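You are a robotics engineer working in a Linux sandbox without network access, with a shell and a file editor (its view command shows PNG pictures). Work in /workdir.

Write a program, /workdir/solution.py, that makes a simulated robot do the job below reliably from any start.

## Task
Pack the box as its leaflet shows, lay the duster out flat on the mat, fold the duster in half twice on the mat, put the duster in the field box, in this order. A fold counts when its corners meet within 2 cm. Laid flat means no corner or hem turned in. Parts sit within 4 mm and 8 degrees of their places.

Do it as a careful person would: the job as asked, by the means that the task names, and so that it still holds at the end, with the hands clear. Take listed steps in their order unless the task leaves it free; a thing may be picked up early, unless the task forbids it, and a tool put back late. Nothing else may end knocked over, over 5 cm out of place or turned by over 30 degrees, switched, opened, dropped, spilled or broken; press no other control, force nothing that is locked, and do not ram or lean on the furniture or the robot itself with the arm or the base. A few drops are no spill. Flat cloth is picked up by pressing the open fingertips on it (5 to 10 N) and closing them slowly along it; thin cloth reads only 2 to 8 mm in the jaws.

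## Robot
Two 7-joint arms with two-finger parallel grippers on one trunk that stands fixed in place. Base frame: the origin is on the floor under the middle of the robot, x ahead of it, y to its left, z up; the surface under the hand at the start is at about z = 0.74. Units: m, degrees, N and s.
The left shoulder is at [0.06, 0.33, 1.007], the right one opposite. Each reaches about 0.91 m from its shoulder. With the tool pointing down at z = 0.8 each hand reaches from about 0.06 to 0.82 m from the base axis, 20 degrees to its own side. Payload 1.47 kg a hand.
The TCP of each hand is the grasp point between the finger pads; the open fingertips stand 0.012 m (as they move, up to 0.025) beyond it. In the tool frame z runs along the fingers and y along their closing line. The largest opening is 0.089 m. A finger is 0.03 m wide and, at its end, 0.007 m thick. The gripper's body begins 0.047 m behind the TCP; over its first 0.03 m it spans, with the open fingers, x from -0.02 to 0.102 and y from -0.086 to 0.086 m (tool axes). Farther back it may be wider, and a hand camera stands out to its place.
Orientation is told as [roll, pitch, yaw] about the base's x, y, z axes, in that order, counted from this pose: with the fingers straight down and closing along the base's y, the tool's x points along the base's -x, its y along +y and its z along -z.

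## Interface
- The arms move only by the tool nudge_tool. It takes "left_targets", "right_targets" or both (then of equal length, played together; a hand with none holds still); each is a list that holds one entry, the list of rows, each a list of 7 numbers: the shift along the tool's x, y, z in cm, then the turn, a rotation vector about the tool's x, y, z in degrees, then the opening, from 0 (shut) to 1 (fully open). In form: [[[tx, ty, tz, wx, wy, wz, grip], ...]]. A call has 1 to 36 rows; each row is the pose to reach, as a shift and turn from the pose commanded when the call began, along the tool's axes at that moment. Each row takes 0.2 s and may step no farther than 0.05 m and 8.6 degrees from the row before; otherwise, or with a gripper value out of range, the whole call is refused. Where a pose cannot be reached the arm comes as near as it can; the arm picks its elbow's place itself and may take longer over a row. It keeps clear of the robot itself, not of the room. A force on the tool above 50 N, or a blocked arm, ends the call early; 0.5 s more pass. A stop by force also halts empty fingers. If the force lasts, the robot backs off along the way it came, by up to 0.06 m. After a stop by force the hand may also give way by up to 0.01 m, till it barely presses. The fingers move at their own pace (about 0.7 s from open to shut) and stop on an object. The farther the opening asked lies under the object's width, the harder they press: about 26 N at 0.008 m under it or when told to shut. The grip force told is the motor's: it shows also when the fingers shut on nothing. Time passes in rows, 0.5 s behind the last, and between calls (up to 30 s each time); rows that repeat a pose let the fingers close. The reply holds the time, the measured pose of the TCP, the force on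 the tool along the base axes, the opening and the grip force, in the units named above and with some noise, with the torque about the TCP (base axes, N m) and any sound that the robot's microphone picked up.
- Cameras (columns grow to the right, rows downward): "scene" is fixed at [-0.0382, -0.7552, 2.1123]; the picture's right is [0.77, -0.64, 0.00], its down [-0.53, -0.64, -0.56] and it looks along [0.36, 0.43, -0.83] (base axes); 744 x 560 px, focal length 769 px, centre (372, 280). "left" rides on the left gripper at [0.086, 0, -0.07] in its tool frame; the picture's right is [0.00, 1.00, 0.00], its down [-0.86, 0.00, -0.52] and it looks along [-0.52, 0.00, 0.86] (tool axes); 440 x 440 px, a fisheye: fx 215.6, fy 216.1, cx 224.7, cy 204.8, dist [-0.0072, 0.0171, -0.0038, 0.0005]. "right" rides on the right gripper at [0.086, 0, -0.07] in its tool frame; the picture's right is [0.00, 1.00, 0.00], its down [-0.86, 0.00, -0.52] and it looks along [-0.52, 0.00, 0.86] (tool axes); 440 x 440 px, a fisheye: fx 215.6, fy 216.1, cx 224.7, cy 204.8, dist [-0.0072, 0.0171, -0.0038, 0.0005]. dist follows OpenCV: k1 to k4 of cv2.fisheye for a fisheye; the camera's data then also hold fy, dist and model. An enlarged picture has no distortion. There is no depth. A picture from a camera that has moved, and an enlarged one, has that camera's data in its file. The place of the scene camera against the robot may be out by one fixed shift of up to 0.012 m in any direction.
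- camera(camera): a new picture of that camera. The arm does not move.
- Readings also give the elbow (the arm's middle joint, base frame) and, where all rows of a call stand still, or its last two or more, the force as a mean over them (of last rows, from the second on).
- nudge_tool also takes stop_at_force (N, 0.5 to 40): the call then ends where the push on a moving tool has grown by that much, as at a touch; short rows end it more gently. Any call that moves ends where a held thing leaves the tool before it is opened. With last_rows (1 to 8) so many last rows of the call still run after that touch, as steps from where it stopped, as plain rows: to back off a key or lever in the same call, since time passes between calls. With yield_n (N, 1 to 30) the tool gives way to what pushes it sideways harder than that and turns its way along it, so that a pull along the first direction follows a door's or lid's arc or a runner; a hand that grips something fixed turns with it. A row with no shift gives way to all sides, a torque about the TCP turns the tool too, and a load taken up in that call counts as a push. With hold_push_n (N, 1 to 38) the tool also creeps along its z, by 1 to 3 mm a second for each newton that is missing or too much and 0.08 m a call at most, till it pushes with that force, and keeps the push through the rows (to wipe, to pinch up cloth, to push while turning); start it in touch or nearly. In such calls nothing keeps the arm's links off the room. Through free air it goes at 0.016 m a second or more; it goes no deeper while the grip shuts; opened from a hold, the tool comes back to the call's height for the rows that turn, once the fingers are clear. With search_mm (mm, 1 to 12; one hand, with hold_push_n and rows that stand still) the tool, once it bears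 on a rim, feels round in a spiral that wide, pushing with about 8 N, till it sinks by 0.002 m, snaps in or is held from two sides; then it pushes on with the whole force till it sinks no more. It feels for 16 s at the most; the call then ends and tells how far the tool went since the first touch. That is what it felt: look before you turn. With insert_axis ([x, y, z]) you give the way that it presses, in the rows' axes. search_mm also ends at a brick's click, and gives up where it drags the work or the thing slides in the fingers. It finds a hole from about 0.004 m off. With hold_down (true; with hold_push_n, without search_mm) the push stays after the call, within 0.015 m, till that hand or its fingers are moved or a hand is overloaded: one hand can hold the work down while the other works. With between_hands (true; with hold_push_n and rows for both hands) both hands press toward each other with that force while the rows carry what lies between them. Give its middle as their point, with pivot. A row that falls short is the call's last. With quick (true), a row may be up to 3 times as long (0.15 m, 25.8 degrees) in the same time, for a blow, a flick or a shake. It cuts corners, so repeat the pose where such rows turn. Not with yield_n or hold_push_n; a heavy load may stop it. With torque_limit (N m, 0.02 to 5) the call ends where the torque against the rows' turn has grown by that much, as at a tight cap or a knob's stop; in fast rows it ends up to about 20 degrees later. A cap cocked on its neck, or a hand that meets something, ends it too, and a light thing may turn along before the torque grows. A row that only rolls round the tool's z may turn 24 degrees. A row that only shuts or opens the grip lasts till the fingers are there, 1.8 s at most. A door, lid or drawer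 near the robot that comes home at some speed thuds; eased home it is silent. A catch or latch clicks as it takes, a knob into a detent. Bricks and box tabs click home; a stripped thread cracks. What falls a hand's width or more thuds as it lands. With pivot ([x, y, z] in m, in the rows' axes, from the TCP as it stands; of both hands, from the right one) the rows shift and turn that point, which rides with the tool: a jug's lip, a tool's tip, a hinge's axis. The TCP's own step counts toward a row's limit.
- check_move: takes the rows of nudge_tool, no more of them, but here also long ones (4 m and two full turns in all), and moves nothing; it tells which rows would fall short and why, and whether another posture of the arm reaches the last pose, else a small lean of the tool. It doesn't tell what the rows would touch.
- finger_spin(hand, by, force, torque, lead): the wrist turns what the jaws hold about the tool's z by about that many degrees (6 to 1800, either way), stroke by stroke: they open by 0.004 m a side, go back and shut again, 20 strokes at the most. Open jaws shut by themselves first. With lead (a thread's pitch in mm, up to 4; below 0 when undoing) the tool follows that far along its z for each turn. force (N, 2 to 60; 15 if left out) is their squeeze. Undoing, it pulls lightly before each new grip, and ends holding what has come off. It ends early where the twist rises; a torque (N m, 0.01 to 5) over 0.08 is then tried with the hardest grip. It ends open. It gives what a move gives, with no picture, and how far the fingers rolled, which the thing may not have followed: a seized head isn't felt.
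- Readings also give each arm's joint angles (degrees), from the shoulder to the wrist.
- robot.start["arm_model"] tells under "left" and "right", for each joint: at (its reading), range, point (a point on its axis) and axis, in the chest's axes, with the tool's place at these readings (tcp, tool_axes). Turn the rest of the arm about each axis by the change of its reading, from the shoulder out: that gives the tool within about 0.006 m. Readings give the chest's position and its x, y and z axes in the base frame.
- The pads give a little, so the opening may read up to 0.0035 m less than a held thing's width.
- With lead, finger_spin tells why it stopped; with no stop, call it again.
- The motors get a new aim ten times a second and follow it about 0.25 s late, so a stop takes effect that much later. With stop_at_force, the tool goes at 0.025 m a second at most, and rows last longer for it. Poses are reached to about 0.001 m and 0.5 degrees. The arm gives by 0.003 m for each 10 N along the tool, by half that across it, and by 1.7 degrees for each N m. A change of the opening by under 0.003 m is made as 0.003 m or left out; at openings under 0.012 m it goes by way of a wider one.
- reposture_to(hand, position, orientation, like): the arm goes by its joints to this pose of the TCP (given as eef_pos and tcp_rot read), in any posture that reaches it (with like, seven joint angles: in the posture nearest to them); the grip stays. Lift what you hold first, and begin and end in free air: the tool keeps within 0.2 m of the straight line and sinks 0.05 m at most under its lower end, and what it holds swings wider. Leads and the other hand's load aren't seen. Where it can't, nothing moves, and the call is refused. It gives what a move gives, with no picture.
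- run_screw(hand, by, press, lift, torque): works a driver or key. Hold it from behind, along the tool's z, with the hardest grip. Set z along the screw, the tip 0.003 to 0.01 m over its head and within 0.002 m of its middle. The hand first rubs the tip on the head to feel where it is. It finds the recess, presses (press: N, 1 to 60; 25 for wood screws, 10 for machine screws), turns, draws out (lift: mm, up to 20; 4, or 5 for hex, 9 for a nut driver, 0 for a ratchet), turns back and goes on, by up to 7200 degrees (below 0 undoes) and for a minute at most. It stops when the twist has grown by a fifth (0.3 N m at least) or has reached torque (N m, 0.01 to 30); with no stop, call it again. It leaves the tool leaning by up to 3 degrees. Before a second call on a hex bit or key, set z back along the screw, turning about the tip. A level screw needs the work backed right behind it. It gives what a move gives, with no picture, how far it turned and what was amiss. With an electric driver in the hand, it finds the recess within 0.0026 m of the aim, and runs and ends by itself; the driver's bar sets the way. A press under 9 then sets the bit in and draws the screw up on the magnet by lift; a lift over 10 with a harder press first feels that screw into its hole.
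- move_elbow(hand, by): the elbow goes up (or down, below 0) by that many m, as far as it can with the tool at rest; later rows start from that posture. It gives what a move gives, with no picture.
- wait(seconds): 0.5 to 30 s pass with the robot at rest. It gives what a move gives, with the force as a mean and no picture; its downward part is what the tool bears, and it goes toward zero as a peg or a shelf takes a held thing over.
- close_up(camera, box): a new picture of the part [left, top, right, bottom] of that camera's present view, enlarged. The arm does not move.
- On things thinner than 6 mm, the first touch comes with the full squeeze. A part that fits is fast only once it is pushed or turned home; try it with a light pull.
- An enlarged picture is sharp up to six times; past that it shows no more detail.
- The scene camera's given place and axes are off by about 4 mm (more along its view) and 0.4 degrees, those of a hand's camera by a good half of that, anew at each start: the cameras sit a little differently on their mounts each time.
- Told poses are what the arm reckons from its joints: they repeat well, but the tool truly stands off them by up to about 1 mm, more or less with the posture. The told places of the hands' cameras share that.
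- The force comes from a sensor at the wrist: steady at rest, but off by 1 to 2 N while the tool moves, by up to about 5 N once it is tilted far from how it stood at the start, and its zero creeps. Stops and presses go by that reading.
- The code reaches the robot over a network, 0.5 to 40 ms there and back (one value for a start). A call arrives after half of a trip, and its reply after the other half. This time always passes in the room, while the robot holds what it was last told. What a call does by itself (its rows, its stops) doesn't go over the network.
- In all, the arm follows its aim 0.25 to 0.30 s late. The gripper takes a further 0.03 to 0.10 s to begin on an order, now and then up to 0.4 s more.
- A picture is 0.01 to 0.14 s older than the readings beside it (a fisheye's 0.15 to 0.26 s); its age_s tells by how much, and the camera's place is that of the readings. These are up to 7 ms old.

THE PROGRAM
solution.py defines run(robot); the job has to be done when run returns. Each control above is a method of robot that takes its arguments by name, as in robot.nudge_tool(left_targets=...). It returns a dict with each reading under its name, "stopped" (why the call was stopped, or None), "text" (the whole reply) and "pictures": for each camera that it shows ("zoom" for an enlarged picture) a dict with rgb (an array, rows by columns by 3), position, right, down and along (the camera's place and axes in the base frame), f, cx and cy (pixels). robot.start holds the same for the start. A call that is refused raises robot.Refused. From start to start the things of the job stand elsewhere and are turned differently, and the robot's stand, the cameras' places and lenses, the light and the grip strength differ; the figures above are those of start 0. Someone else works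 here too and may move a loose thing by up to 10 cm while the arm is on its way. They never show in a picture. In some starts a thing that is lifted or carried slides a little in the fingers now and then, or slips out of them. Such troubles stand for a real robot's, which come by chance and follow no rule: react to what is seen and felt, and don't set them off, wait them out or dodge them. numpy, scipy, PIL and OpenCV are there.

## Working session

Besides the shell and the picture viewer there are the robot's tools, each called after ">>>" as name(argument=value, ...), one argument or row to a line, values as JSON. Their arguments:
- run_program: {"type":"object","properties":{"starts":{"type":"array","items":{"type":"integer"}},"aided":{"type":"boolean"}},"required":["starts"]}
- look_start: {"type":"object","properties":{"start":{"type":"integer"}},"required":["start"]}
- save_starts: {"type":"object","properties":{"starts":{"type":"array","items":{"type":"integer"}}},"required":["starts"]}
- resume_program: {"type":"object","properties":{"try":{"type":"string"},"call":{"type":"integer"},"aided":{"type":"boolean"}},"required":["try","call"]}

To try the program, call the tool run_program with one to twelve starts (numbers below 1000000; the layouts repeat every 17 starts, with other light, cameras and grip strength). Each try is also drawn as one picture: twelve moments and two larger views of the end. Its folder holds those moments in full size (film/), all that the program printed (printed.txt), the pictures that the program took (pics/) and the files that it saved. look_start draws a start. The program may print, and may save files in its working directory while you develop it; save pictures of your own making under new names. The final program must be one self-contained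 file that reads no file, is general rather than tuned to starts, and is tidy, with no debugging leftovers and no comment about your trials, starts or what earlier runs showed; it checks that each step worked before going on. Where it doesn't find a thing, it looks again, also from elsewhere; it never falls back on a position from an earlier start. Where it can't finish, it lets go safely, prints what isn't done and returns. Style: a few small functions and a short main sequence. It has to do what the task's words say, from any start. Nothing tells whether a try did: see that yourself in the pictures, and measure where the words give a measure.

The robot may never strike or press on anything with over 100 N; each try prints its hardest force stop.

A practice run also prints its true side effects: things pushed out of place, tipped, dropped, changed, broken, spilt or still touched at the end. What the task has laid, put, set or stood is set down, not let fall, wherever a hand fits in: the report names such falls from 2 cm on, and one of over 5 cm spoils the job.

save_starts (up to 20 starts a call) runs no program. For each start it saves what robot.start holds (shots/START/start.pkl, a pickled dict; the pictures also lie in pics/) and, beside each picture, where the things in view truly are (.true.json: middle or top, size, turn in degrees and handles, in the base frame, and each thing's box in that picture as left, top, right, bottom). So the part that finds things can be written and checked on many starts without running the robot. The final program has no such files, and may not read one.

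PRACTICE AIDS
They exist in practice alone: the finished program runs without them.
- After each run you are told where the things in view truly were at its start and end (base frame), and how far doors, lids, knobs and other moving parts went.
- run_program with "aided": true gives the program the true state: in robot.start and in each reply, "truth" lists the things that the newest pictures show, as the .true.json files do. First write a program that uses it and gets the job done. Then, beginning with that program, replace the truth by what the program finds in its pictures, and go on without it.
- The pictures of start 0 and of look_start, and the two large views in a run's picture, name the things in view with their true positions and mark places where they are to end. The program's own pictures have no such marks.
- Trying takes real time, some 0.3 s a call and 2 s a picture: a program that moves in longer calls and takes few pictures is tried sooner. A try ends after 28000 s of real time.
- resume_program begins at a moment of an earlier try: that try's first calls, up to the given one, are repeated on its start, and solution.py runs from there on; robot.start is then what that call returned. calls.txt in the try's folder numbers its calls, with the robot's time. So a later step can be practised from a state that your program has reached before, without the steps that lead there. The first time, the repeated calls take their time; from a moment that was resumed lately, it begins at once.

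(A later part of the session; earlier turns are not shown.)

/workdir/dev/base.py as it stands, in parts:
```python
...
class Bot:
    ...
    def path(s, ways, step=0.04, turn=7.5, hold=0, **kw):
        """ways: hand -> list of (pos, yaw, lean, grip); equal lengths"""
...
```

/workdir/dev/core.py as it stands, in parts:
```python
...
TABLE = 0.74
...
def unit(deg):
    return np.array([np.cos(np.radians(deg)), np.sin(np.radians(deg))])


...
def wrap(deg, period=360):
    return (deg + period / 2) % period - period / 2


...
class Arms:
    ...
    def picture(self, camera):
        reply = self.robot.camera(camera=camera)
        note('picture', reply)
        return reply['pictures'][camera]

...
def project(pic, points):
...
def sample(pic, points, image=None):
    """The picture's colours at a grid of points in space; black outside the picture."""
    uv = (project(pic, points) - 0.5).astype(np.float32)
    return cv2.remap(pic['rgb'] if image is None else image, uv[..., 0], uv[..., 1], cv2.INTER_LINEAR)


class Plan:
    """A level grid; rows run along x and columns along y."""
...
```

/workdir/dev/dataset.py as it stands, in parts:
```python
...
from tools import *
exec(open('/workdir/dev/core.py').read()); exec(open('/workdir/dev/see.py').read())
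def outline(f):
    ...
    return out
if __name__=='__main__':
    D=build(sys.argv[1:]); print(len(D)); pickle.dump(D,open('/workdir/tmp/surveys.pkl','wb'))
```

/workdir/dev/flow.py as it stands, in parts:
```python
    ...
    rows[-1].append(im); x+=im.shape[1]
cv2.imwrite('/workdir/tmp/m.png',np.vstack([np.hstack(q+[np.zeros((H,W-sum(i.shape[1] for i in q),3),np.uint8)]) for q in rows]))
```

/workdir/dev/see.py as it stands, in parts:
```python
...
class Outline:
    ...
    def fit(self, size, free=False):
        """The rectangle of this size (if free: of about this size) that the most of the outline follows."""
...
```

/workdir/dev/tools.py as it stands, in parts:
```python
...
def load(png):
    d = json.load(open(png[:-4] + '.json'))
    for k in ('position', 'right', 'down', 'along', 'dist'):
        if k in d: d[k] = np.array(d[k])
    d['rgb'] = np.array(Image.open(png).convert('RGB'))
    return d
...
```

>>> run_program(
  starts=[0,1,2,3,5,6,7,8,9,10,14,15],
  aided=true,
)

```text
start 0: the program ran to its end; ended at 16 s after 31 calls; force stops 0; side effects: none; picture: runs/055_start0/film.png
truly, at the start (base frame, m): flight pack middle [0.559, -0.413, 0.795], turned 65.0 degrees; flight pack middle [0.641, -0.461, 0.795], turned 174.0 degrees; glue bottle middle [0.597, -0.539, 0.791], turned -156.0 degrees; propeller tube middle [0.635, -0.395, 0.807], turned -169.0 degrees; cell checker middle [0.542, -0.545, 0.778], turned 3.0 degrees; duster middle [0.694, 0.086, 0.761], its own corners [[0.65, 0.173, 0.741], [0.605, 0.092, 0.754], [0.756, -0.012, 0.8], [0.741, 0.162, 0.745]], 17% lying open; mat top [0.482, 0.024, 0.74], turned -90.0 degrees; field box top [0.343, -0.421, 0.746], turned -90.0 degrees; charging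 chart middle [0.243, -0.764, 0.873], turned 0.0 degrees; field box middle [0.375, -0.421, 0.763], turned -90.0 degrees
truly, at the end (base frame, m): flight pack middle [0.559, -0.413, 0.795], turned 65.0 degrees; flight pack middle [0.641, -0.461, 0.795], turned 174.0 degrees; glue bottle middle [0.597, -0.539, 0.791], turned -156.0 degrees; propeller tube middle [0.635, -0.395, 0.807], turned -169.0 degrees; cell checker middle [0.542, -0.545, 0.778], turned 3.0 degrees; duster middle [0.694, 0.086, 0.761], its own corners [[0.65, 0.173, 0.741], [0.605, 0.092, 0.754], [0.756, -0.012, 0.8], [0.741, 0.162, 0.745]], 17% lying open; mat top [0.482, 0.024, 0.74], turned -90.0 degrees; field box top [0.343, -0.421, 0.746], turned -90.0 degrees; field box middle [0.375, -0.421, 0.763], turned -90.0 degrees; motor leaflet middle [0.763, -0.764, 0.873], turned 0.0 degrees; field box leaflet middle [0.807, -0.334, 0.873], turned -98.0 degrees; charging chart middle [0.243, -0.764, 0.873], turned 0.0 degrees

start 1: the program ran to its end; ended at 18 s after 31 calls; force stops 0; side effects: none; picture: runs/055_start1/film.png
truly, at the start (base frame, m): flight pack middle [0.572, -0.334, 0.795], turned -120.0 degrees; flight pack middle [0.675, -0.358, 0.795], turned 35.0 degrees; glue bottle middle [0.562, -0.432, 0.791], turned 102.0 degrees; propeller tube middle [0.646, -0.458, 0.807], turned 151.0 degrees; cell checker middle [0.619, -0.533, 0.778], turned 120.0 degrees; duster middle [0.592, 0.066, 0.761], its own corners [[0.542, 0.159, 0.741], [0.497, 0.099, 0.747], [0.696, -0.058, 0.741], [0.589, 0.12, 0.749]], 20% lying open; mat top [0.482, 0.024, 0.74], turned -90.0 degrees; field box top [0.343, -0.421, 0.746], turned -90.0 degrees; charging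 chart middle [0.243, -0.764, 0.873], turned 0.0 degrees; field box middle [0.375, -0.421, 0.763], turned -90.0 degrees
truly, at the end (base frame, m): flight pack middle [0.572, -0.334, 0.795], turned -120.0 degrees; flight pack middle [0.675, -0.358, 0.795], turned 35.0 degrees; glue bottle middle [0.562, -0.432, 0.791], turned 102.0 degrees; propeller tube middle [0.646, -0.458, 0.807], turned 151.0 degrees; cell checker middle [0.619, -0.533, 0.778], turned 120.0 degrees; duster middle [0.592, 0.066, 0.761], its own corners [[0.542, 0.159, 0.741], [0.497, 0.099, 0.747], [0.696, -0.058, 0.741], [0.589, 0.12, 0.749]], 20% lying open; mat top [0.482, 0.024, 0.74], turned -90.0 degrees; field box top [0.343, -0.421, 0.746], turned -90.0 degrees; field box leaflet middle [0.831, -0.359, 0.873], turned -97.0 degrees; field box middle [0.375, -0.421, 0.763], turned -90.0 degrees; motor leaflet middle [0.763, -0.764, 0.873], turned 0.0 degrees

start 2: the program ran to its end; ended at 20 s after 31 calls; force stops 0; side effects: none; picture: runs/055_start2/film.png
truly, at the start (base frame, m): flight pack middle [0.556, -0.217, 0.795], turned -31.0 degrees; flight pack middle [0.603, -0.375, 0.795], turned -69.0 degrees; glue bottle middle [0.565, -0.317, 0.791], turned 136.0 degrees; propeller tube middle [0.665, -0.21, 0.807], turned 82.0 degrees; cell checker middle [0.558, -0.449, 0.778], turned 124.0 degrees; duster middle [0.619, 0.193, 0.762], its own corners [[0.566, 0.287, 0.741], [0.531, 0.225, 0.753], [0.707, 0.058, 0.744], [0.609, 0.256, 0.763]], 20% lying open; mat top [0.482, 0.124, 0.74], turned -90.0 degrees; field box top [0.343, -0.321, 0.746], turned -90.0 degrees; charging chart middle [0.243, -0.664, 0.873], turned 0.0 degrees; field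 box middle [0.375, -0.321, 0.763], turned -90.0 degrees
truly, at the end (base frame, m): flight pack middle [0.556, -0.217, 0.795], turned -31.0 degrees; flight pack middle [0.603, -0.375, 0.795], turned -69.0 degrees; glue bottle middle [0.565, -0.317, 0.791], turned 136.0 degrees; propeller tube middle [0.665, -0.21, 0.807], turned 82.0 degrees; cell checker middle [0.558, -0.449, 0.778], turned 124.0 degrees; duster middle [0.619, 0.193, 0.762], its own corners [[0.566, 0.287, 0.741], [0.531, 0.225, 0.753], [0.707, 0.058, 0.744], [0.609, 0.256, 0.763]], 20% lying open; mat top [0.482, 0.124, 0.74], turned -90.0 degrees; field box top [0.343, -0.321, 0.746], turned -90.0 degrees; field box middle [0.375, -0.321, 0.763], turned -90.0 degrees; motor leaflet middle [0.763, -0.664, 0.873], turned 0.0 degrees; field box leaflet middle [0.846, -0.245, 0.873], turned -85.0 degrees; charging chart middle [0.243, -0.664, 0.873], turned 0.0 degrees

start 3: the program ran to its end; ended at 16 s after 31 calls; force stops 0; side effects: none; picture: runs/055_start3/film.png
truly, at the start (base frame, m): flight pack middle [0.554, -0.442, 0.795], turned -119.0 degrees; flight pack middle [0.633, -0.552, 0.795], turned -25.0 degrees; glue bottle middle [0.626, -0.492, 0.791], turned 41.0 degrees; propeller tube middle [0.604, -0.364, 0.807], turned 176.0 degrees; cell checker middle [0.622, -0.287, 0.778], turned -72.0 degrees; duster middle [0.666, 0.005, 0.762], its own corners [[0.605, 0.087, 0.741], [0.569, 0.022, 0.747], [0.776, -0.113, 0.746], [0.716, 0.078, 0.741]], 19% lying open; mat top [0.482, 0.024, 0.74], turned -90.0 degrees; field box top [0.344, -0.421, 0.746], turned -90.0 degrees; charging chart middle [0.243, -0.764, 0.873], turned 0.0 degrees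; field box middle [0.375, -0.421, 0.763], turned -90.0 degrees; folded teal t-shirt middle [0.378, 0.461, 0.771], turned -89.0 degrees
truly, at the end (base frame, m): flight pack middle [0.554, -0.442, 0.795], turned -119.0 degrees; flight pack middle [0.633, -0.552, 0.795], turned -25.0 degrees; glue bottle middle [0.626, -0.492, 0.791], turned 41.0 degrees; propeller tube middle [0.604, -0.364, 0.807], turned 176.0 degrees; cell checker middle [0.622, -0.287, 0.778], turned -72.0 degrees; duster middle [0.666, 0.005, 0.762], its own corners [[0.605, 0.087, 0.741], [0.569, 0.022, 0.747], [0.776, -0.113, 0.746], [0.716, 0.078, 0.741]], 19% lying open; mat top [0.482, 0.024, 0.74], turned -90.0 degrees; field box top [0.344, -0.421, 0.746], turned -90.0 degrees; field box leaflet middle [0.851, -0.352, 0.873], turned -82.0 degrees; field box middle [0.375, -0.421, 0.763], turned -90.0 degrees; carton of straps middle [0.937, -0.288, 1.228], turned -88.0 degrees; carton of bands middle [0.937, -0.395, 1.225], turned -92.0 degrees

start 5: the program ran to its end; ended at 20 s after 32 calls; force stops 0; side effects: none; picture: runs/055_start5/film.png
truly, at the start (base frame, m): flight pack middle [0.581, -0.298, 0.795], turned -87.0 degrees; flight pack middle [0.652, -0.301, 0.795], turned -133.0 degrees; glue bottle middle [0.556, -0.403, 0.791], turned -24.0 degrees; propeller tube middle [0.652, -0.373, 0.807], turned -107.0 degrees; cell checker middle [0.589, -0.534, 0.778], turned 133.0 degrees; duster middle [0.691, 0.079, 0.762], its own corners [[0.655, 0.162, 0.741], [0.601, 0.102, 0.741], [0.737, -0.06, 0.741], [0.664, 0.11, 0.79]], 17% lying open; mat top [0.482, 0.024, 0.74], turned -90.0 degrees; field box top [0.343, -0.421, 0.746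], turned -90.0 degrees; field box middle [0.375, -0.421, 0.763], turned -90.0 degrees; field box leaflet middle [0.847, -0.354, 0.873], turned -98.0 degrees
truly, at the end (base frame, m): flight pack middle [0.581, -0.298, 0.795], turned -87.0 degrees; flight pack middle [0.652, -0.301, 0.795], turned -133.0 degrees; glue bottle middle [0.556, -0.403, 0.791], turned -24.0 degrees; propeller tube middle [0.652, -0.373, 0.807], turned -107.0 degrees; cell checker middle [0.589, -0.534, 0.778], turned 133.0 degrees; duster middle [0.691, 0.079, 0.762], its own corners [[0.655, 0.162, 0.741], [0.601, 0.102, 0.741], [0.737, -0.06, 0.741], [0.664, 0.11, 0.79]], 17% lying open; mat top [0.482, 0.024, 0.74], turned -90.0 degrees; field box top [0.343, -0.421, 0.746], turned -90.0 degrees; field box middle [0.375, -0.421, 0.763], turned -90.0 degrees; motor leaflet middle [0.763, -0.764, 0.873], turned 0.0 degrees; field box leaflet middle [0.847, -0.354, 0.873], turned -98.0 degrees; charging chart middle [0.243, -0.764, 0.873], turned 0.0 degrees

start 6: the program ran to its end; ended at 18 s after 31 calls; force stops 0; side effects: none; picture: runs/055_start6/film.png
truly, at the start (base frame, m): flight pack middle [0.563, -0.31, 0.795], turned 49.0 degrees; flight pack middle [0.556, -0.393, 0.795], turned 65.0 degrees; glue bottle middle [0.686, -0.542, 0.791], turned -160.0 degrees; propeller tube middle [0.649, -0.461, 0.807], turned 117.0 degrees; cell checker middle [0.677, -0.316, 0.778], turned -128.0 degrees; duster middle [0.652, 0.01, 0.763], its own corners [[0.598, 0.089, 0.741], [0.559, 0.022, 0.747], [0.758, -0.084, 0.763], [0.623, 0.066, 0.781]], 18% lying open; mat top [0.482, 0.024, 0.74], turned -90.0 degrees; field box top [0.343, -0.421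, 0.746], turned -90.0 degrees; charging chart middle [0.243, -0.764, 0.873], turned 0.0 degrees; field box middle [0.375, -0.421, 0.763], turned -90.0 degrees
truly, at the end (base frame, m): flight pack middle [0.563, -0.31, 0.795], turned 49.0 degrees; flight pack middle [0.556, -0.393, 0.795], turned 65.0 degrees; glue bottle middle [0.686, -0.542, 0.791], turned -160.0 degrees; propeller tube middle [0.649, -0.461, 0.807], turned 117.0 degrees; cell checker middle [0.677, -0.316, 0.778], turned -128.0 degrees; duster middle [0.652, 0.01, 0.763], its own corners [[0.598, 0.089, 0.741], [0.559, 0.022, 0.747], [0.758, -0.084, 0.763], [0.623, 0.066, 0.781]], 18% lying open; mat top [0.482, 0.024, 0.74], turned -90.0 degrees; field box top [0.343, -0.421, 0.746], turned -90.0 degrees; field box leaflet middle [0.856, -0.288, 0.873], turned -84.0 degrees; field box middle [0.375, -0.421, 0.763], turned -90.0 degrees; carton of straps middle [0.937, -0.288, 1.228], turned -88.0 degrees; carton of bands middle [0.937, -0.395, 1.225], turned -92.0 degrees; carton of collets middle [0.937, -0.178, 1.234], turned -93.0 degrees

start 7: the program ran to its end; ended at 20 s after 32 calls; force stops 0; side effects: none; picture: runs/055_start7/film.png
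truly, at the start (base frame, m): flight pack middle [0.472, -0.585, 0.795], turned -90.0 degrees; flight pack middle [0.597, -0.318, 0.795], turned 163.0 degrees; glue bottle middle [0.671, -0.346, 0.791], turned 14.0 degrees; propeller tube middle [0.554, -0.459, 0.807], turned 107.0 degrees; cell checker middle [0.664, -0.404, 0.778], turned 81.0 degrees; duster middle [0.58, 0.056, 0.76], its own corners [[0.527, 0.15, 0.741], [0.481, 0.082, 0.748], [0.683, -0.082, 0.741], [0.572, 0.126, 0.747]], 20% lying open; mat top [0.482, 0.024, 0.74], turned -90.0 degrees; field box top [0.343, -0.421, 0.746], turned -90.0 degrees; charging chart middle [0.243, -0.764, 0.873], turned 0.0 degrees; field box middle [0.375, -0.421, 0.763], turned -90.0 degrees
truly, at the end (base frame, m): flight pack middle [0.472, -0.585, 0.795], turned -90.0 degrees; flight pack middle [0.597, -0.318, 0.795], turned 163.0 degrees; glue bottle middle [0.671, -0.346, 0.791], turned 14.0 degrees; propeller tube middle [0.554, -0.459, 0.807], turned 107.0 degrees; cell checker middle [0.664, -0.404, 0.778], turned 81.0 degrees; duster middle [0.58, 0.056, 0.76], its own corners [[0.527, 0.15, 0.741], [0.481, 0.082, 0.748], [0.683, -0.082, 0.741], [0.572, 0.126, 0.747]], 20% lying open; mat top [0.482, 0.024, 0.74], turned -90.0 degrees; field box top [0.343, -0.421, 0.746], turned -90.0 degrees; field box leaflet middle [0.859, -0.324, 0.873], turned -84.0 degrees; field box middle [0.375, -0.421, 0.763], turned -90.0 degrees; motor leaflet middle [0.763, -0.764, 0.873], turned 0.0 degrees; carton of bands middle [0.937, -0.395, 1.225], turned -92.0 degrees; carton of straps middle [0.937, -0.288, 1.228], turned -88.0 degrees

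start 8: the program ran to its end; ended at 19 s after 32 calls; force stops 0; side effects: none; picture: runs/055_start8/film.png
truly, at the start (base frame, m): flight pack middle [0.686, -0.327, 0.795], turned -131.0 degrees; flight pack middle [0.547, -0.287, 0.795], turned 8.0 degrees; glue bottle middle [0.567, -0.233, 0.791], turned 123.0 degrees; propeller tube middle [0.64, -0.191, 0.807], turned -92.0 degrees; cell checker middle [0.679, -0.441, 0.778], turned 87.0 degrees; duster middle [0.673, 0.103, 0.763], its own corners [[0.62, 0.199, 0.741], [0.57, 0.119, 0.751], [0.777, 0.001, 0.741], [0.668, 0.119, 0.791]], 17% lying open; mat top [0.482, 0.124, 0.74], turned -90.0 degrees; field box top [0.343, -0.321, 0.746], turned -90.0 degrees; charging chart middle [0.243, -0.664, 0.873], turned 0.0 degrees; teal t-shirt middle [0.881, 0.214, 0.779], its own corners (two of the hem, then the upper outer ends) [[0.8, 0.219, 0.746], [0.876, 0.237, 0.745], [0.897, 0.115, 0.745], [0.82, 0.287, 0.747]], the middle of its top edge [0.973, 0.161, 0.746], 17% lying open; laundry tub middle [0.872, 0.204, 0.782], turned -90.0 degrees; field box middle [0.375, -0.321, 0.763], turned -90.0 degrees; folded teal t-shirt middle [0.378, 0.561, 0.771], turned -89.0 degrees; folded teal t-shirt middle [0.376, 0.553, 0.75], turned -91.0 degrees; carton of clevises middle [0.937, 0.216, 1.224], turned -93.0 degrees; carton of hinges middle [0.937, 0.305, 1.239], turned -91.0 degrees
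truly, at the end (base frame, m): flight pack middle [0.686, -0.327, 0.795], turned -131.0 degrees; flight pack middle [0.547, -0.287, 0.795], turned 8.0 degrees; glue bottle middle [0.567, -0.233, 0.791], turned 123.0 degrees; propeller tube middle [0.64, -0.191, 0.807], turned -92.0 degrees; cell checker middle [0.679, -0.441, 0.778], turned 87.0 degrees; duster middle [0.673, 0.103, 0.763], its own corners [[0.62, 0.199, 0.741], [0.57, 0.119, 0.751], [0.777, 0.001, 0.741], [0.668, 0.119, 0.791]], 17% lying open; mat top [0.482, 0.124, 0.74], turned -90.0 degrees; field box top [0.343, -0.321, 0.746], turned -90.0 degrees; motor leaflet middle [0.763, -0.664, 0.873], turned 0.0 degrees; field box leaflet middle [0.844, -0.215, 0.873], turned -88.0 degrees; field box middle [0.375, -0.321, 0.763], turned -90.0 degrees; carton of bands middle [0.937, -0.295, 1.225], turned -92.0 degrees; motor bell middle [0.633, -0.843, 0.757], turned -90.0 degrees

start 9: the program ran to its end; ended at 19 s after 31 calls; force stops 0; side effects: none; picture: runs/055_start9/film.png
truly, at the start (base frame, m): flight pack middle [0.635, -0.551, 0.795], turned 59.0 degrees; flight pack middle [0.504, -0.59, 0.795], turned -6.0 degrees; glue bottle middle [0.565, -0.504, 0.791], turned -115.0 degrees; propeller tube middle [0.555, -0.348, 0.807], turned 18.0 degrees; cell checker middle [0.601, -0.406, 0.778], turned 90.0 degrees; duster middle [0.575, 0.004, 0.76], its own corners [[0.536, 0.104, 0.741], [0.478, 0.043, 0.741], [0.647, -0.127, 0.741], [0.701, 0.019, 0.741]], 22% lying open; mat top [0.482, 0.024, 0.74], turned -90.0 degrees; field box top [0.343, -0.421, 0.746], turned -90.0 degrees; charging chart middle [0.243, -0.764, 0.873], turned 0.0 degrees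; field box middle [0.375, -0.421, 0.763], turned -90.0 degrees
truly, at the end (base frame, m): flight pack middle [0.635, -0.551, 0.795], turned 59.0 degrees; flight pack middle [0.504, -0.59, 0.795], turned -6.0 degrees; glue bottle middle [0.565, -0.504, 0.791], turned -115.0 degrees; propeller tube middle [0.555, -0.348, 0.807], turned 18.0 degrees; cell checker middle [0.601, -0.406, 0.778], turned 90.0 degrees; duster middle [0.575, 0.004, 0.76], its own corners [[0.536, 0.104, 0.741], [0.478, 0.043, 0.741], [0.647, -0.127, 0.741], [0.701, 0.019, 0.741]], 22% lying open; mat top [0.482, 0.024, 0.74], turned -90.0 degrees; field box top [0.343, -0.421, 0.746], turned -90.0 degrees; field box middle [0.375, -0.421, 0.763], turned -90.0 degrees; field box leaflet middle [0.848, -0.335, 0.873], turned -97.0 degrees; motor leaflet middle [0.763, -0.764, 0.873], turned 0.0 degrees; carton of bands middle [0.937, -0.395, 1.225], turned -92.0 degrees

start 10: the program ran to its end; ended at 17 s after 31 calls; force stops 0; side effects: none; picture: runs/055_start10/film.png
truly, at the start (base frame, m): flight pack middle [0.562, -0.365, 0.795], turned 36.0 degrees; flight pack middle [0.653, -0.39, 0.795], turned -30.0 degrees; glue bottle middle [0.546, -0.492, 0.791], turned 172.0 degrees; propeller tube middle [0.584, -0.287, 0.807], turned -164.0 degrees; cell checker middle [0.676, -0.285, 0.778], turned 1.0 degrees; duster middle [0.607, 0.083, 0.761], its own corners [[0.535, 0.173, 0.741], [0.513, 0.097, 0.752], [0.699, -0.016, 0.741], [0.605, 0.16, 0.762]], 20% lying open; mat top [0.482, 0.074, 0.74], turned -90.0 degrees; field box top [0.343, -0.371, 0.746], turned -90.0 degrees; field box middle [0.375, -0.371, 0.763], turned -90.0 degrees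; field box leaflet middle [0.858, -0.288, 0.873], turned -93.0 degrees
truly, at the end (base frame, m): flight pack middle [0.562, -0.365, 0.795], turned 36.0 degrees; flight pack middle [0.653, -0.39, 0.795], turned -30.0 degrees; glue bottle middle [0.546, -0.492, 0.791], turned 172.0 degrees; propeller tube middle [0.584, -0.287, 0.807], turned -164.0 degrees; cell checker middle [0.676, -0.285, 0.778], turned 1.0 degrees; duster middle [0.607, 0.083, 0.761], its own corners [[0.535, 0.173, 0.741], [0.513, 0.097, 0.752], [0.699, -0.016, 0.741], [0.605, 0.16, 0.762]], 20% lying open; mat top [0.482, 0.074, 0.74], turned -90.0 degrees; field box top [0.343, -0.371, 0.746], turned -90.0 degrees; field box leaflet middle [0.858, -0.288, 0.873], turned -93.0 degrees; field box middle [0.375, -0.371, 0.763], turned -90.0 degrees; carton of straps middle [0.937, -0.238, 1.228], turned -88.0 degrees; carton of bands middle [0.937, -0.345, 1.225], turned -92.0 degrees; carton of collets middle [0.937, -0.128, 1.234], turned -93.0 degrees

start 14: the program ran to its end; ended at 18 s after 31 calls; force stops 0; side effects: none; picture: runs/055_start14/film.png
truly, at the start (base frame, m): flight pack middle [0.612, -0.393, 0.795], turned 9.0 degrees; flight pack middle [0.591, -0.238, 0.795], turned 98.0 degrees; glue bottle middle [0.561, -0.406, 0.791], turned 103.0 degrees; propeller tube middle [0.614, -0.47, 0.807], turned 176.0 degrees; cell checker middle [0.616, -0.285, 0.778], turned -98.0 degrees; duster middle [0.607, 0.072, 0.762], its own corners [[0.548, 0.163, 0.741], [0.511, 0.102, 0.744], [0.703, -0.046, 0.742], [0.595, 0.109, 0.802]], 21% lying open; mat top [0.482, 0.074, 0.74], turned -90.0 degrees; field box top [0.343, -0.371, 0.746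], turned -90.0 degrees; charging chart middle [0.243, -0.714, 0.873], turned 0.0 degrees; field box middle [0.375, -0.371, 0.763], turned -90.0 degrees
truly, at the end (base frame, m): flight pack middle [0.612, -0.393, 0.795], turned 9.0 degrees; flight pack middle [0.591, -0.238, 0.795], turned 98.0 degrees; glue bottle middle [0.561, -0.406, 0.791], turned 103.0 degrees; propeller tube middle [0.614, -0.47, 0.807], turned 176.0 degrees; cell checker middle [0.616, -0.285, 0.778], turned -98.0 degrees; duster middle [0.607, 0.072, 0.762], its own corners [[0.548, 0.163, 0.741], [0.511, 0.102, 0.744], [0.703, -0.046, 0.742], [0.595, 0.109, 0.802]], 21% lying open; mat top [0.482, 0.074, 0.74], turned -90.0 degrees; field box top [0.343, -0.371, 0.746], turned -90.0 degrees; field box leaflet middle [0.842, -0.283, 0.873], turned -84.0 degrees; field box middle [0.375, -0.371, 0.763], turned -90.0 degrees; carton of straps middle [0.937, -0.238, 1.228], turned -88.0 degrees; carton of bands middle [0.937, -0.345, 1.225], turned -92.0 degrees

start 15: the program ran to its end; ended at 20 s after 32 calls; force stops 0; side effects: none; picture: runs/055_start15/film.png
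truly, at the start (base frame, m): flight pack middle [0.558, -0.376, 0.795], turned 163.0 degrees; flight pack middle [0.67, -0.433, 0.795], turned 2.0 degrees; glue bottle middle [0.695, -0.307, 0.791], turned 88.0 degrees; propeller tube middle [0.64, -0.329, 0.807], turned -62.0 degrees; cell checker middle [0.545, -0.591, 0.778], turned 18.0 degrees; duster middle [0.614, 0.017, 0.761], its own corners [[0.553, 0.107, 0.741], [0.524, 0.035, 0.745], [0.737, -0.085, 0.741], [0.591, 0.059, 0.781]], 18% lying open; mat top [0.482, 0.024, 0.74], turned -90.0 degrees; field box top [0.344, -0.421, 0.746], turned -90.0 degrees; field box middle [0.375, -0.421, 0.763], turned -90.0 degrees
truly, at the end (base frame, m): flight pack middle [0.558, -0.376, 0.795], turned 163.0 degrees; flight pack middle [0.67, -0.433, 0.795], turned 2.0 degrees; glue bottle middle [0.695, -0.307, 0.791], turned 88.0 degrees; propeller tube middle [0.64, -0.329, 0.807], turned -62.0 degrees; cell checker middle [0.545, -0.591, 0.778], turned 18.0 degrees; duster middle [0.614, 0.017, 0.761], its own corners [[0.553, 0.107, 0.741], [0.524, 0.035, 0.745], [0.737, -0.085, 0.741], [0.591, 0.059, 0.781]], 18% lying open; mat top [0.482, 0.024, 0.74], turned -90.0 degrees; field box top [0.344, -0.421, 0.746], turned -90.0 degrees; field box middle [0.375, -0.421, 0.763], turned -90.0 degrees; motor leaflet middle [0.763, -0.764, 0.873], turned 0.0 degrees; charging chart middle [0.243, -0.764, 0.873], turned 0.0 degrees; motor bell middle [0.633, -0.943, 0.757], turned -90.0 degrees; field box leaflet middle [0.869, -0.304, 0.873], turned -87.0 degrees
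```

```bash
cd /workdir; ls runs | tail -13; grep -h NOTE runs/055*/log.txt | head
```

```text
054_start4
055_start0
055_start1
055_start10
055_start14
055_start15
055_start2
055_start3
055_start5
055_start6
055_start7
055_start8
055_start9
```

```bash
cd /workdir; cat > dev/tile.py <<'EOF'
import cv2, numpy as np
def tile(ims, cols, size, path='/workdir/tmp/m.png', labels=None):
    w,h=size; rows=(len(ims)+cols-1)//cols
    out=np.zeros((rows*h,cols*w,3),np.uint8)
    for k,i in enumerate(ims):
        if i.ndim==2: i=np.dstack([i]*3)
        s=min(w/i.shape[1],h/i.shape[0]); i=cv2.resize(i,(int(i.shape[1]*s),int(i.shape[0]*s)),interpolation=cv2.INTER_AREA)
        out[k//cols*h:k//cols*h+i.shape[0],k%cols*w:k%cols*w+i.shape[1]]=i
        if labels: cv2.putText(out,str(labels[k]),(k%cols*w+3,k//cols*h+14),0,0.5,(255,0,0),1)
    cv2.imwrite(path,out[...,::-1])
EOF
python3 - <<'EOF'
import sys,pickle; sys.path.insert(0,'/workdir/dev')
from tile import tile
ims=[];lab=[]
for S in (0,9):
    d=pickle.load(open(f'/workdir/runs/055_start{S}/data.pkl','rb'))
    for n in ['all','allz','matz','partsz','box90','strip90a','part0','part1','part2','part3','part4','full4']:
        ims.append(d[n]['pic']['rgb']);lab.append(f'{S} {n}')
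tile(ims,6,(330,330),labels=lab)
print({k:v for k,v in d['part0']['pic'].items() if k!='rgb'}, d['part0']['pos'], d['part0']['axes'])
EOF
```

```text
{'position': array([ 0.6789, -0.4773,  1.0033]), 'right': array([ 0.8547, -0.519 ,  0.0031]), 'down': array([-0.4463, -0.7318,  0.5151]), 'along': array([-0.2651, -0.4417, -0.8571]), 'f': 708.9, 'cx': 226.2, 'cy': 309.8, 'age_s': 0.206} [ 0.6347 -0.5506  0.933 ] [[ 5.19518321e-01  8.54455946e-01  2.39804130e-03]
 [ 8.54457529e-01 -5.19520923e-01  5.84577520e-04]
 [ 1.74532837e-03  1.74532571e-03 -9.99996954e-01]]
```

View /workdir/tmp/m.png

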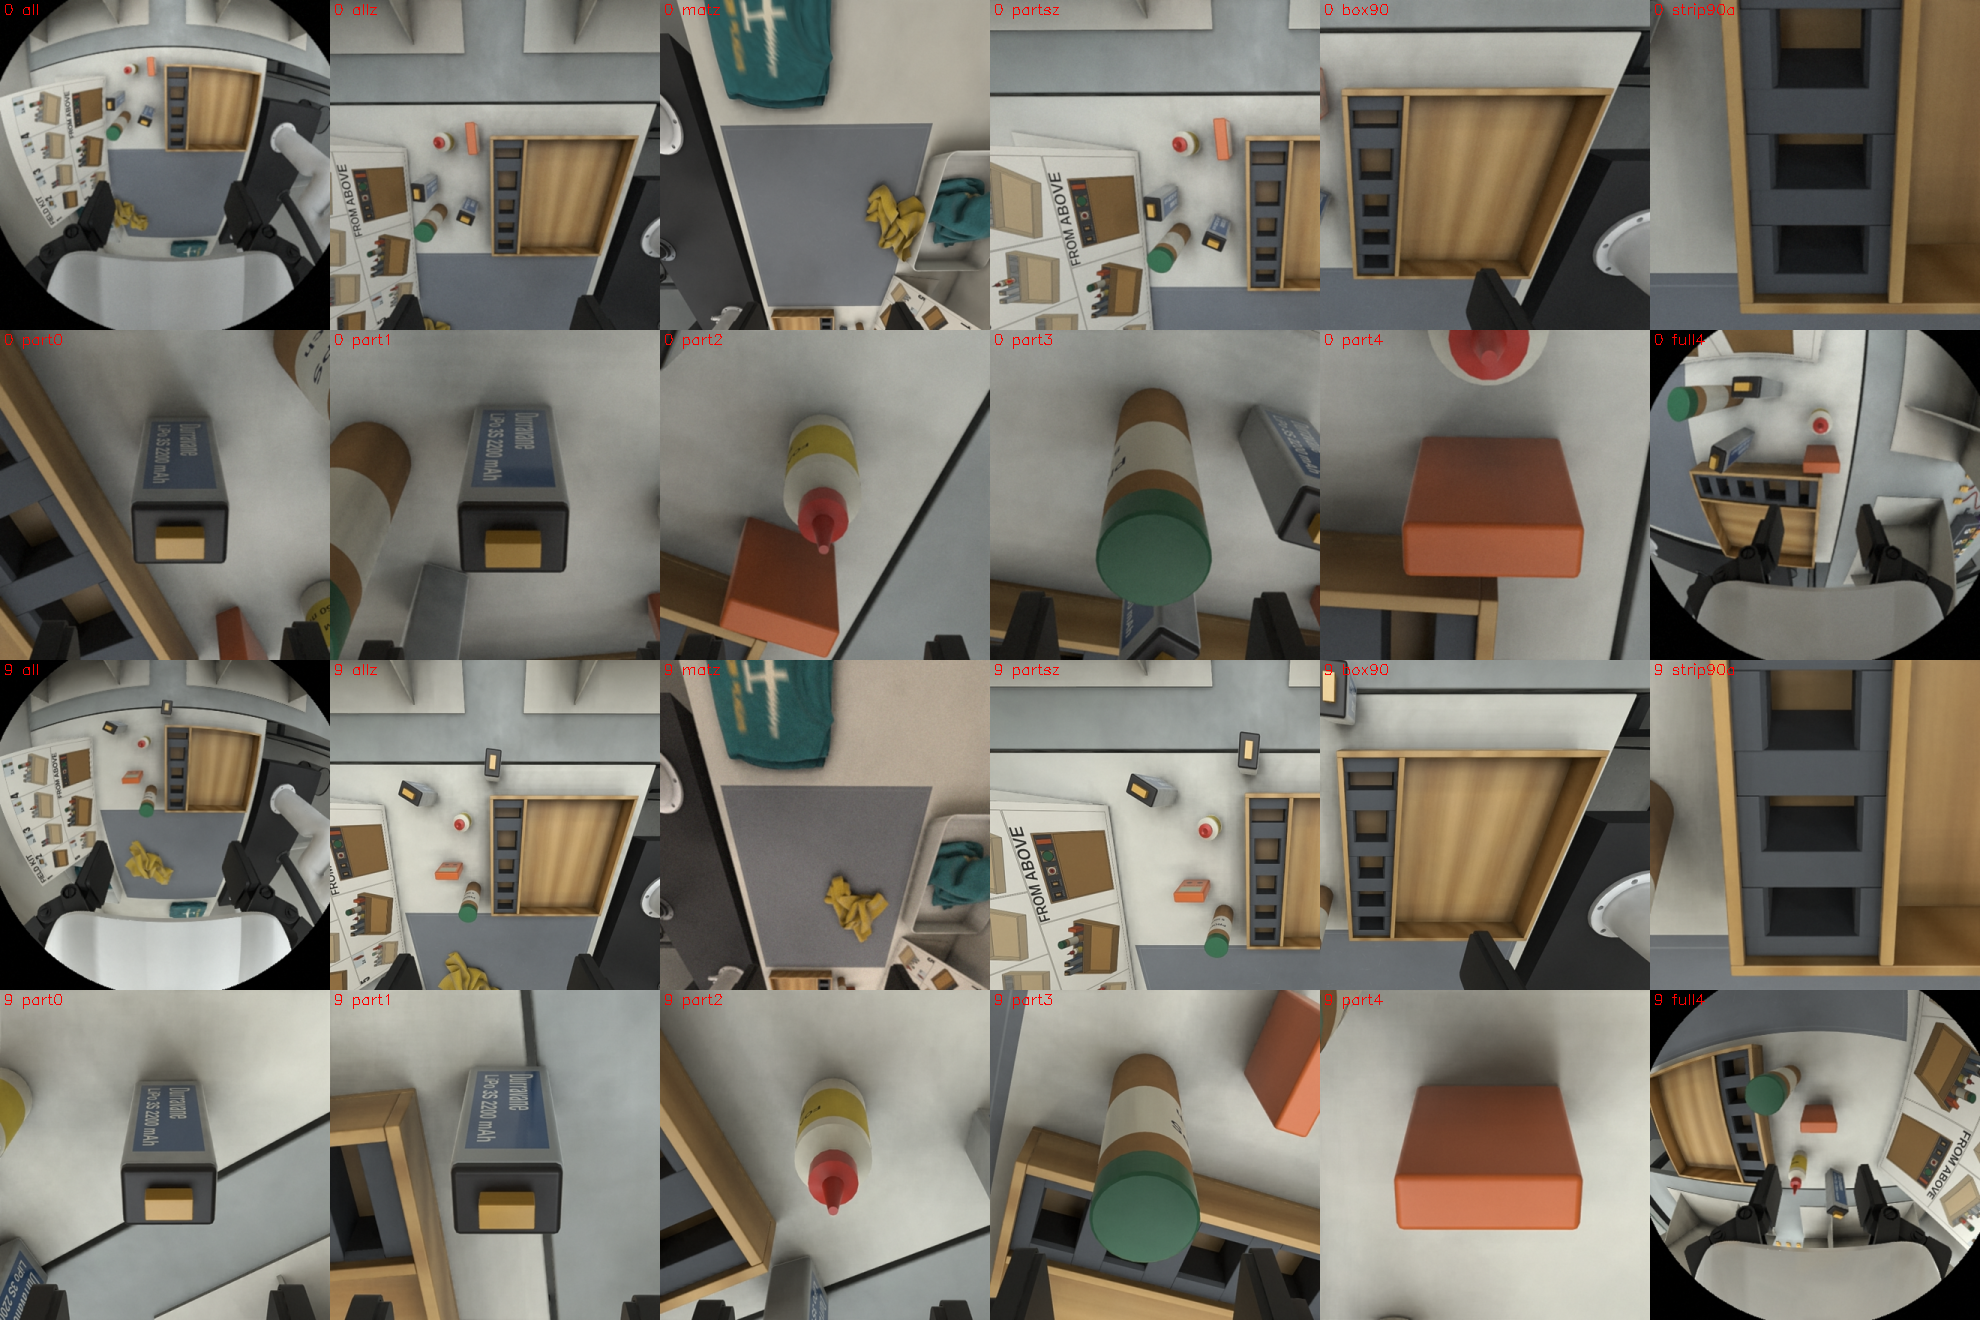

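```bash
cd /workdir; cat > dev/fit.py <<'EOF'


# ---------------------------------------------------------------- seeing rigid things

HUES = {'red': (357, 9, 0.5), 'orange': (15, 8, 0.45), 'brown': (28, 9, 0.4), 'wood': (35, 11, 0.27), 'amber': (39, 12, 0.3),
        'yellow': (54, 10, 0.5), 'green': (150, 20, 0.35), 'blue': (217, 14, 0.35)}


def likeness(pic, colour):
    """How much each pixel looks like a colour, from 0 to 1."""
    if colour not in pic:
        hue, saturation, value = cv2.split(cv2.cvtColor(cv2.GaussianBlur(np.float32(pic['rgb']), (0, 0), 0.7), cv2.COLOR_RGB2HSV))
        if colour in HUES:
            middle, spread, least = HUES[colour]
            like = np.exp(-(wrap(hue - middle) / spread) ** 4) * np.clip(4 * saturation / least - 3, 0, 1) * (value > 25)
        else:
            like = np.clip(4 - 10 * saturation, 0, 1)
            if colour == 'dark':
                like = np.clip(5 - 8 * value / np.percentile(value, 90), 0, 1)
        pic[colour] = np.float32(like)
    return pic[colour]


def frame(x, y, yaw, z=TABLE):
    """The 4 x 4 place of a thing that stands upright."""
    return moved(np.eye(4), [x, y, z], [0, 0, yaw])


def moved(place, shift, turn=(0, 0, 0)):
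    """A place after a shift and a turn (a rotation vector in degrees) along its own axes."""
    step = np.eye(4)
    step[:3, :3], step[:3, 3] = Rot.from_rotvec(turn, degrees=True).as_matrix(), shift
    return place @ step


def put(place, points):
    return np.asarray(points) @ place[:3, :3].T + place[:3, 3]


def ring(a, b, z, round_=False, centre=(0, 0)):
    """The corners of a level rectangle or circle, counterclockwise."""
    flat = unit(np.arange(0, 360, 12)).T if round_ else np.array([[1, 1], [-1, 1], [-1, -1], [1, -1]])
    return np.c_[flat * [a / 2, b / 2] + centre, np.full(len(flat), z)]


def contour(pic, place, corners, spacing):
    """Points along the picture's outline of a convex solid, in its own axes, and the outward directions in the picture."""
    order = cv2.convexHull(np.float32(project(pic, put(place, corners))), returnPoints=False)[:, 0]
    loop = corners[np.r_[order, order[0]]]
    arc = np.r_[0, np.cumsum(np.linalg.norm(np.diff(loop, axis=0), axis=1))]
    at = np.arange(spacing / 2, arc[-1] - 1e-4, spacing)
    points, ahead = (np.stack([np.interp(at + d, arc, loop[:, i]) for i in range(3)], 1) for d in (0, 1e-4))
    along = project(pic, put(place, ahead)) - project(pic, put(place, points))
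    return points, along[:, ::-1] * [1, -1] / (np.linalg.norm(along, axis=1, keepdims=True) + 1e-12)


def edges(pic, place, solid, reach, spacing):
    """For points on a solid's outline, where the picture shows an edge of its colour, within this reach."""
    corners, colour = solid
    points, normals = contour(pic, place, corners, spacing)
    pixels = project(pic, put(place, points))
    scale = np.linalg.norm(put(place, points) - pic['position'], axis=1) / pic['f']
    half = int(reach / np.median(scale) * 2) + 8
    offsets = np.arange(-half, half + 1) / 2
    u, v = np.float32(pixels[:, None] + offsets[:, None] * normals[:, None] - 0.5).transpose(2, 0, 1)
    shade = cv2.remap(cv2.GaussianBlur(np.sqrt(np.float32(pic['rgb'])), (0, 0), 1), u, v, cv2.INTER_LINEAR, borderMode=cv2.BORDER_REPLICATE)
    strength = np.linalg.norm(np.gradient(shade, axis=1), axis=2)
    like = cv2.remap(likeness(pic, colour), u, v, cv2.INTER_LINEAR)
    merit = np.sqrt(strength) * np.roll(like, 5, 1) * (1.2 - np.roll(like, -5, 1)) * np.exp(-(offsets * scale[:, None] / reach) ** 2 / 2)
    merit *= (strength == ndimage.maximum_filter1d(strength, 5, axis=1)) & (abs(offsets) < offsets[-6])
    best, row = merit.argmax(1).clip(1, 2 * half - 1), np.arange(len(points))
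    low, peak, high = (strength[row, best + k] for k in (-1, 0, 1))
    found = pixels + normals * (offsets[best] + (high - low) / (4 * (2 * peak - low - high) + 1e-6))[:, None]
    return points, normals * scale[:, None], found, np.clip(merit.max(1) / 0.3, 0, 1)


def fit_edges(pics, solids, arrange, sigmas, reaches, spacing):
    """The numbers for which the solids' outlines lie on the pictures' edges, and the share of the outlines that then does.

    arrange(numbers, picture) gives the camera and the place of the solids; sigmas tell how far the numbers may be from zero."""
    numbers, sigmas = np.zeros(len(sigmas)), np.array(sigmas)
    for reach in reaches:
        seen = []
        for pic in pics:
            camera, place = arrange(numbers, pic)
            seen.append([np.concatenate(c) for c in zip(*(edges(camera, place, s, reach, spacing) for s in solids))])

        def misses(numbers):
            views = (arrange(numbers, pic) for pic in pics)
            return np.concatenate([((project(camera, put(place, points)) - found) * normals).sum(1)
                                   for (camera, place), (points, normals, found, _) in zip(views, seen)])
        weights = np.concatenate([s[3] for s in seen])

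        def costs(numbers):
            miss = misses(numbers) / (reach / 4)
            return np.r_[weights * np.sign(miss) * np.sqrt(np.log1p(miss ** 2)) * reach / 0.004, numbers / sigmas]
        numbers = optimize.least_squares(costs, numbers, x_scale=sigmas, max_nfev=8).x
    return numbers, np.mean(weights * (abs(misses(numbers)) < 0.6 * reach))


def remounted(pic, error):
    """The picture with its camera shifted and turned along the camera's own axes."""
    axes = np.column_stack([pic['right'], pic['down'], pic['along']])
    right, down, along = (axes @ Rot.from_rotvec(error[3:], degrees=True).as_matrix()).T
    return {**pic, 'position': pic['position'] + axes @ error[:3], 'right': right, 'down': down, 'along': along}
EOF
cat > dev/t_box.py <<'EOF'
import sys,pickle,time; sys.path.insert(0,'/workdir/dev')
from tile import tile
exec(open('/workdir/dev/core.py').read()+open('/workdir/dev/see.py').read()+open('/workdir/dev/fit.py').read())
np.set_printoptions(precision=2,suppress=True,linewidth=200)
STARTS=[0,1,2,3,5,6,7,8,9,10,14,15]
D={S:pickle.load(open(f'/workdir/runs/055_start{S}/data.pkl','rb')) for S in STARTS}
def tbox(d): return [t for t in d['things'] if t['name']=='field box' and 'centre' in t][0]['centre']
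if __name__=='__main__':
    ims=[];prof=[]
    for S,d in D.items():
        b=tbox(d); P=frame(b[0],b[1],0)
        pics=[d[n]['pic'] for n in ('box90','box270')]
        solids=[(ring(0.272,0.256,0.046),'wood')]
        t=time.time()
        arr=lambda v,pic:(remounted(pic,v[3:]),moved(P,[v[0],v[1],0],[0,0,v[2]]))
        v,q=fit_edges(pics,solids,arr,[0.02,0.02,5,.003,.003,.003,.25,.25,.25],(0.006,0.003,0.0015,0.001),0.004)
        print(S,v*[1e3,1e3,1,1e3,1e3,1e3,1,1,1],round(q,2),round(time.time()-t,2))
        d['mount']=v[3:]; d['place']=arr(v,pics[0])[1]
        row=[]
        for n in ('strip90a','strip90b','strip270a','strip270b'):
            pl=Plan([0.102,0],(0.04,0.135),0.04,0.0002)
            row.append(sample(remounted(d[n]['pic'],v[3:]),put(d['place'],pl.points)).astype(float))
        prof.append([np.where(np.arange(1350)[:,None]>675,row[0],row[1]),np.where(np.arange(1350)[:,None]>675,row[2],row[3])])
    m=np.mean(prof,0); pickle.dump(m,open('/workdir/tmp/strip.pkl','wb'))
    tile([np.uint8(np.clip(1.5*i,0,255)) for i in (m[0],m[1],m.mean(0))],1,(1350,400))
EOF
python3 dev/t_box.py
```

```text
0 [ 0.36 -0.55 -0.04 -4.13  0.93 -3.94  0.2   0.04  0.11] 0.48 0.12
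1 [-0.49 -1.41  0.71 -2.89 -1.24  0.76 -0.33 -0.12 -0.02] 0.66 0.15
2 [-0.74 -0.07 -0.02 -1.89  0.26  1.61 -0.07  0.16  0.13] 0.76 0.16
3 [-1.34 -1.68  0.26 -0.6  -1.52  0.84 -0.48  0.07  0.06] 0.69 0.13
5 [-0.13 -1.78  0.85 -0.83 -5.93 -1.2  -0.71  0.11  0.08] 0.46 0.1
6 [-0.58  0.37 -0.06  0.31  0.76 -1.63  0.07  0.4   0.24] 0.7 0.15
7 [ 0.34  0.17  0.48 -1.2  -3.59  1.94 -0.38 -0.2  -0.09] 0.71 0.14
8 [-0.86 -2.01  0.25 -1.42 -4.25  0.11 -0.34  0.1   0.09] 0.58 0.13
9 [-1.19 -0.5   0.66  0.23 -0.87 -1.66 -0.2  -0.   -0.  ] 0.72 0.09
10 [ 0.44 -0.83  1.43 -1.66 -1.91  2.42 -0.14  0.23  0.18] 0.46 0.12
14 [ 0.46 -0.13 -0.19 -3.83  2.67 -5.61  0.05  0.41  0.33] 0.43 0.14
15 [-0.7  -1.76  0.45 -0.65 -3.34 -1.45 -0.53  0.05  0.04] 0.69 0.13
```

View /workdir/tmp/m.png

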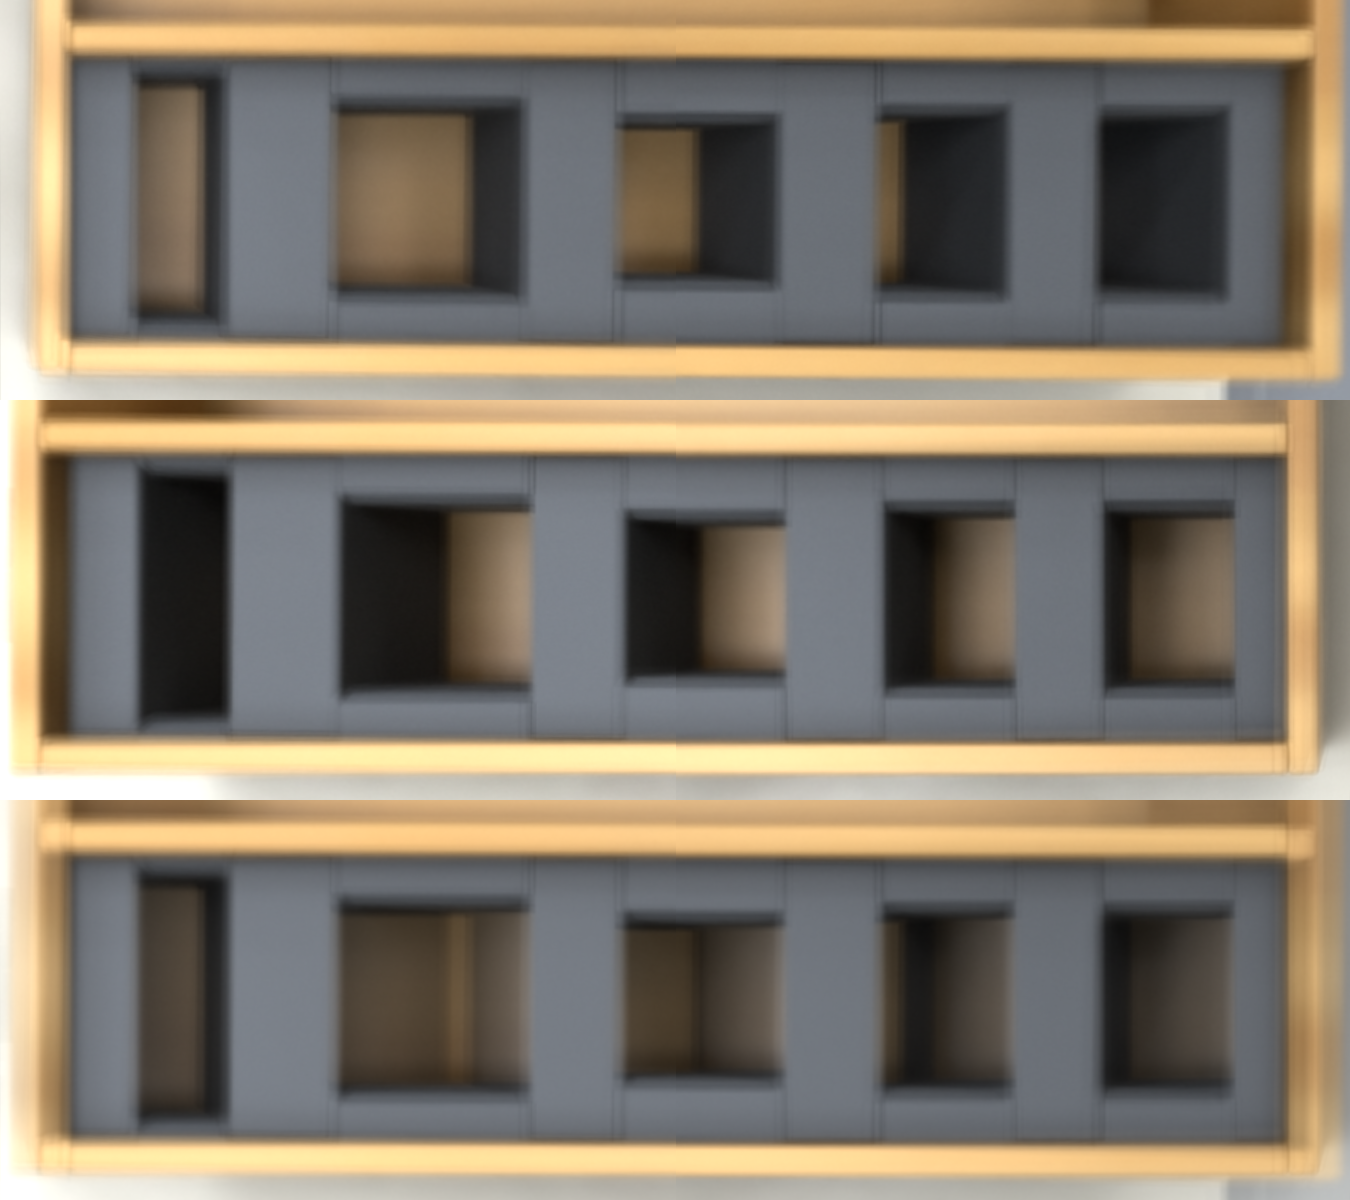

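```bash
cd /workdir; cat > dev/t_box2.py <<'EOF'
exec(open('/workdir/dev/t_box.py').read().split("if __name__")[0])
def overlay(pic,place,solids,reach,spacing,k=2):
    im=cv2.resize(pic['rgb'],None,fx=k,fy=k,interpolation=cv2.INTER_CUBIC)
    for s in solids:
        pts,n,found,w=edges(pic,place,s,reach,spacing)
        for p,f,ww in zip(project(pic,put(place,pts)),found,w):
            cv2.circle(im,tuple(int(v) for v in p*k),1,(0,0,255),-1)
            cv2.circle(im,tuple(int(v) for v in f*k),1,(255,int(255*ww),0) if ww>0.5 else (255,0,255),-1)
    return im
if __name__=='__main__':
    ims=[]
    for S in (0,10):
        d=D[S]; b=tbox(d); P=frame(b[0],b[1],0)
        for n in ('box90','box270'):
            ims.append(overlay(d[n]['pic'],P,[(ring(0.272,0.256,0.046),'wood')],0.006,0.004))
    tile(ims,2,(880,800))
EOF
python3 dev/t_box2.py
```

```text
(no output)
```

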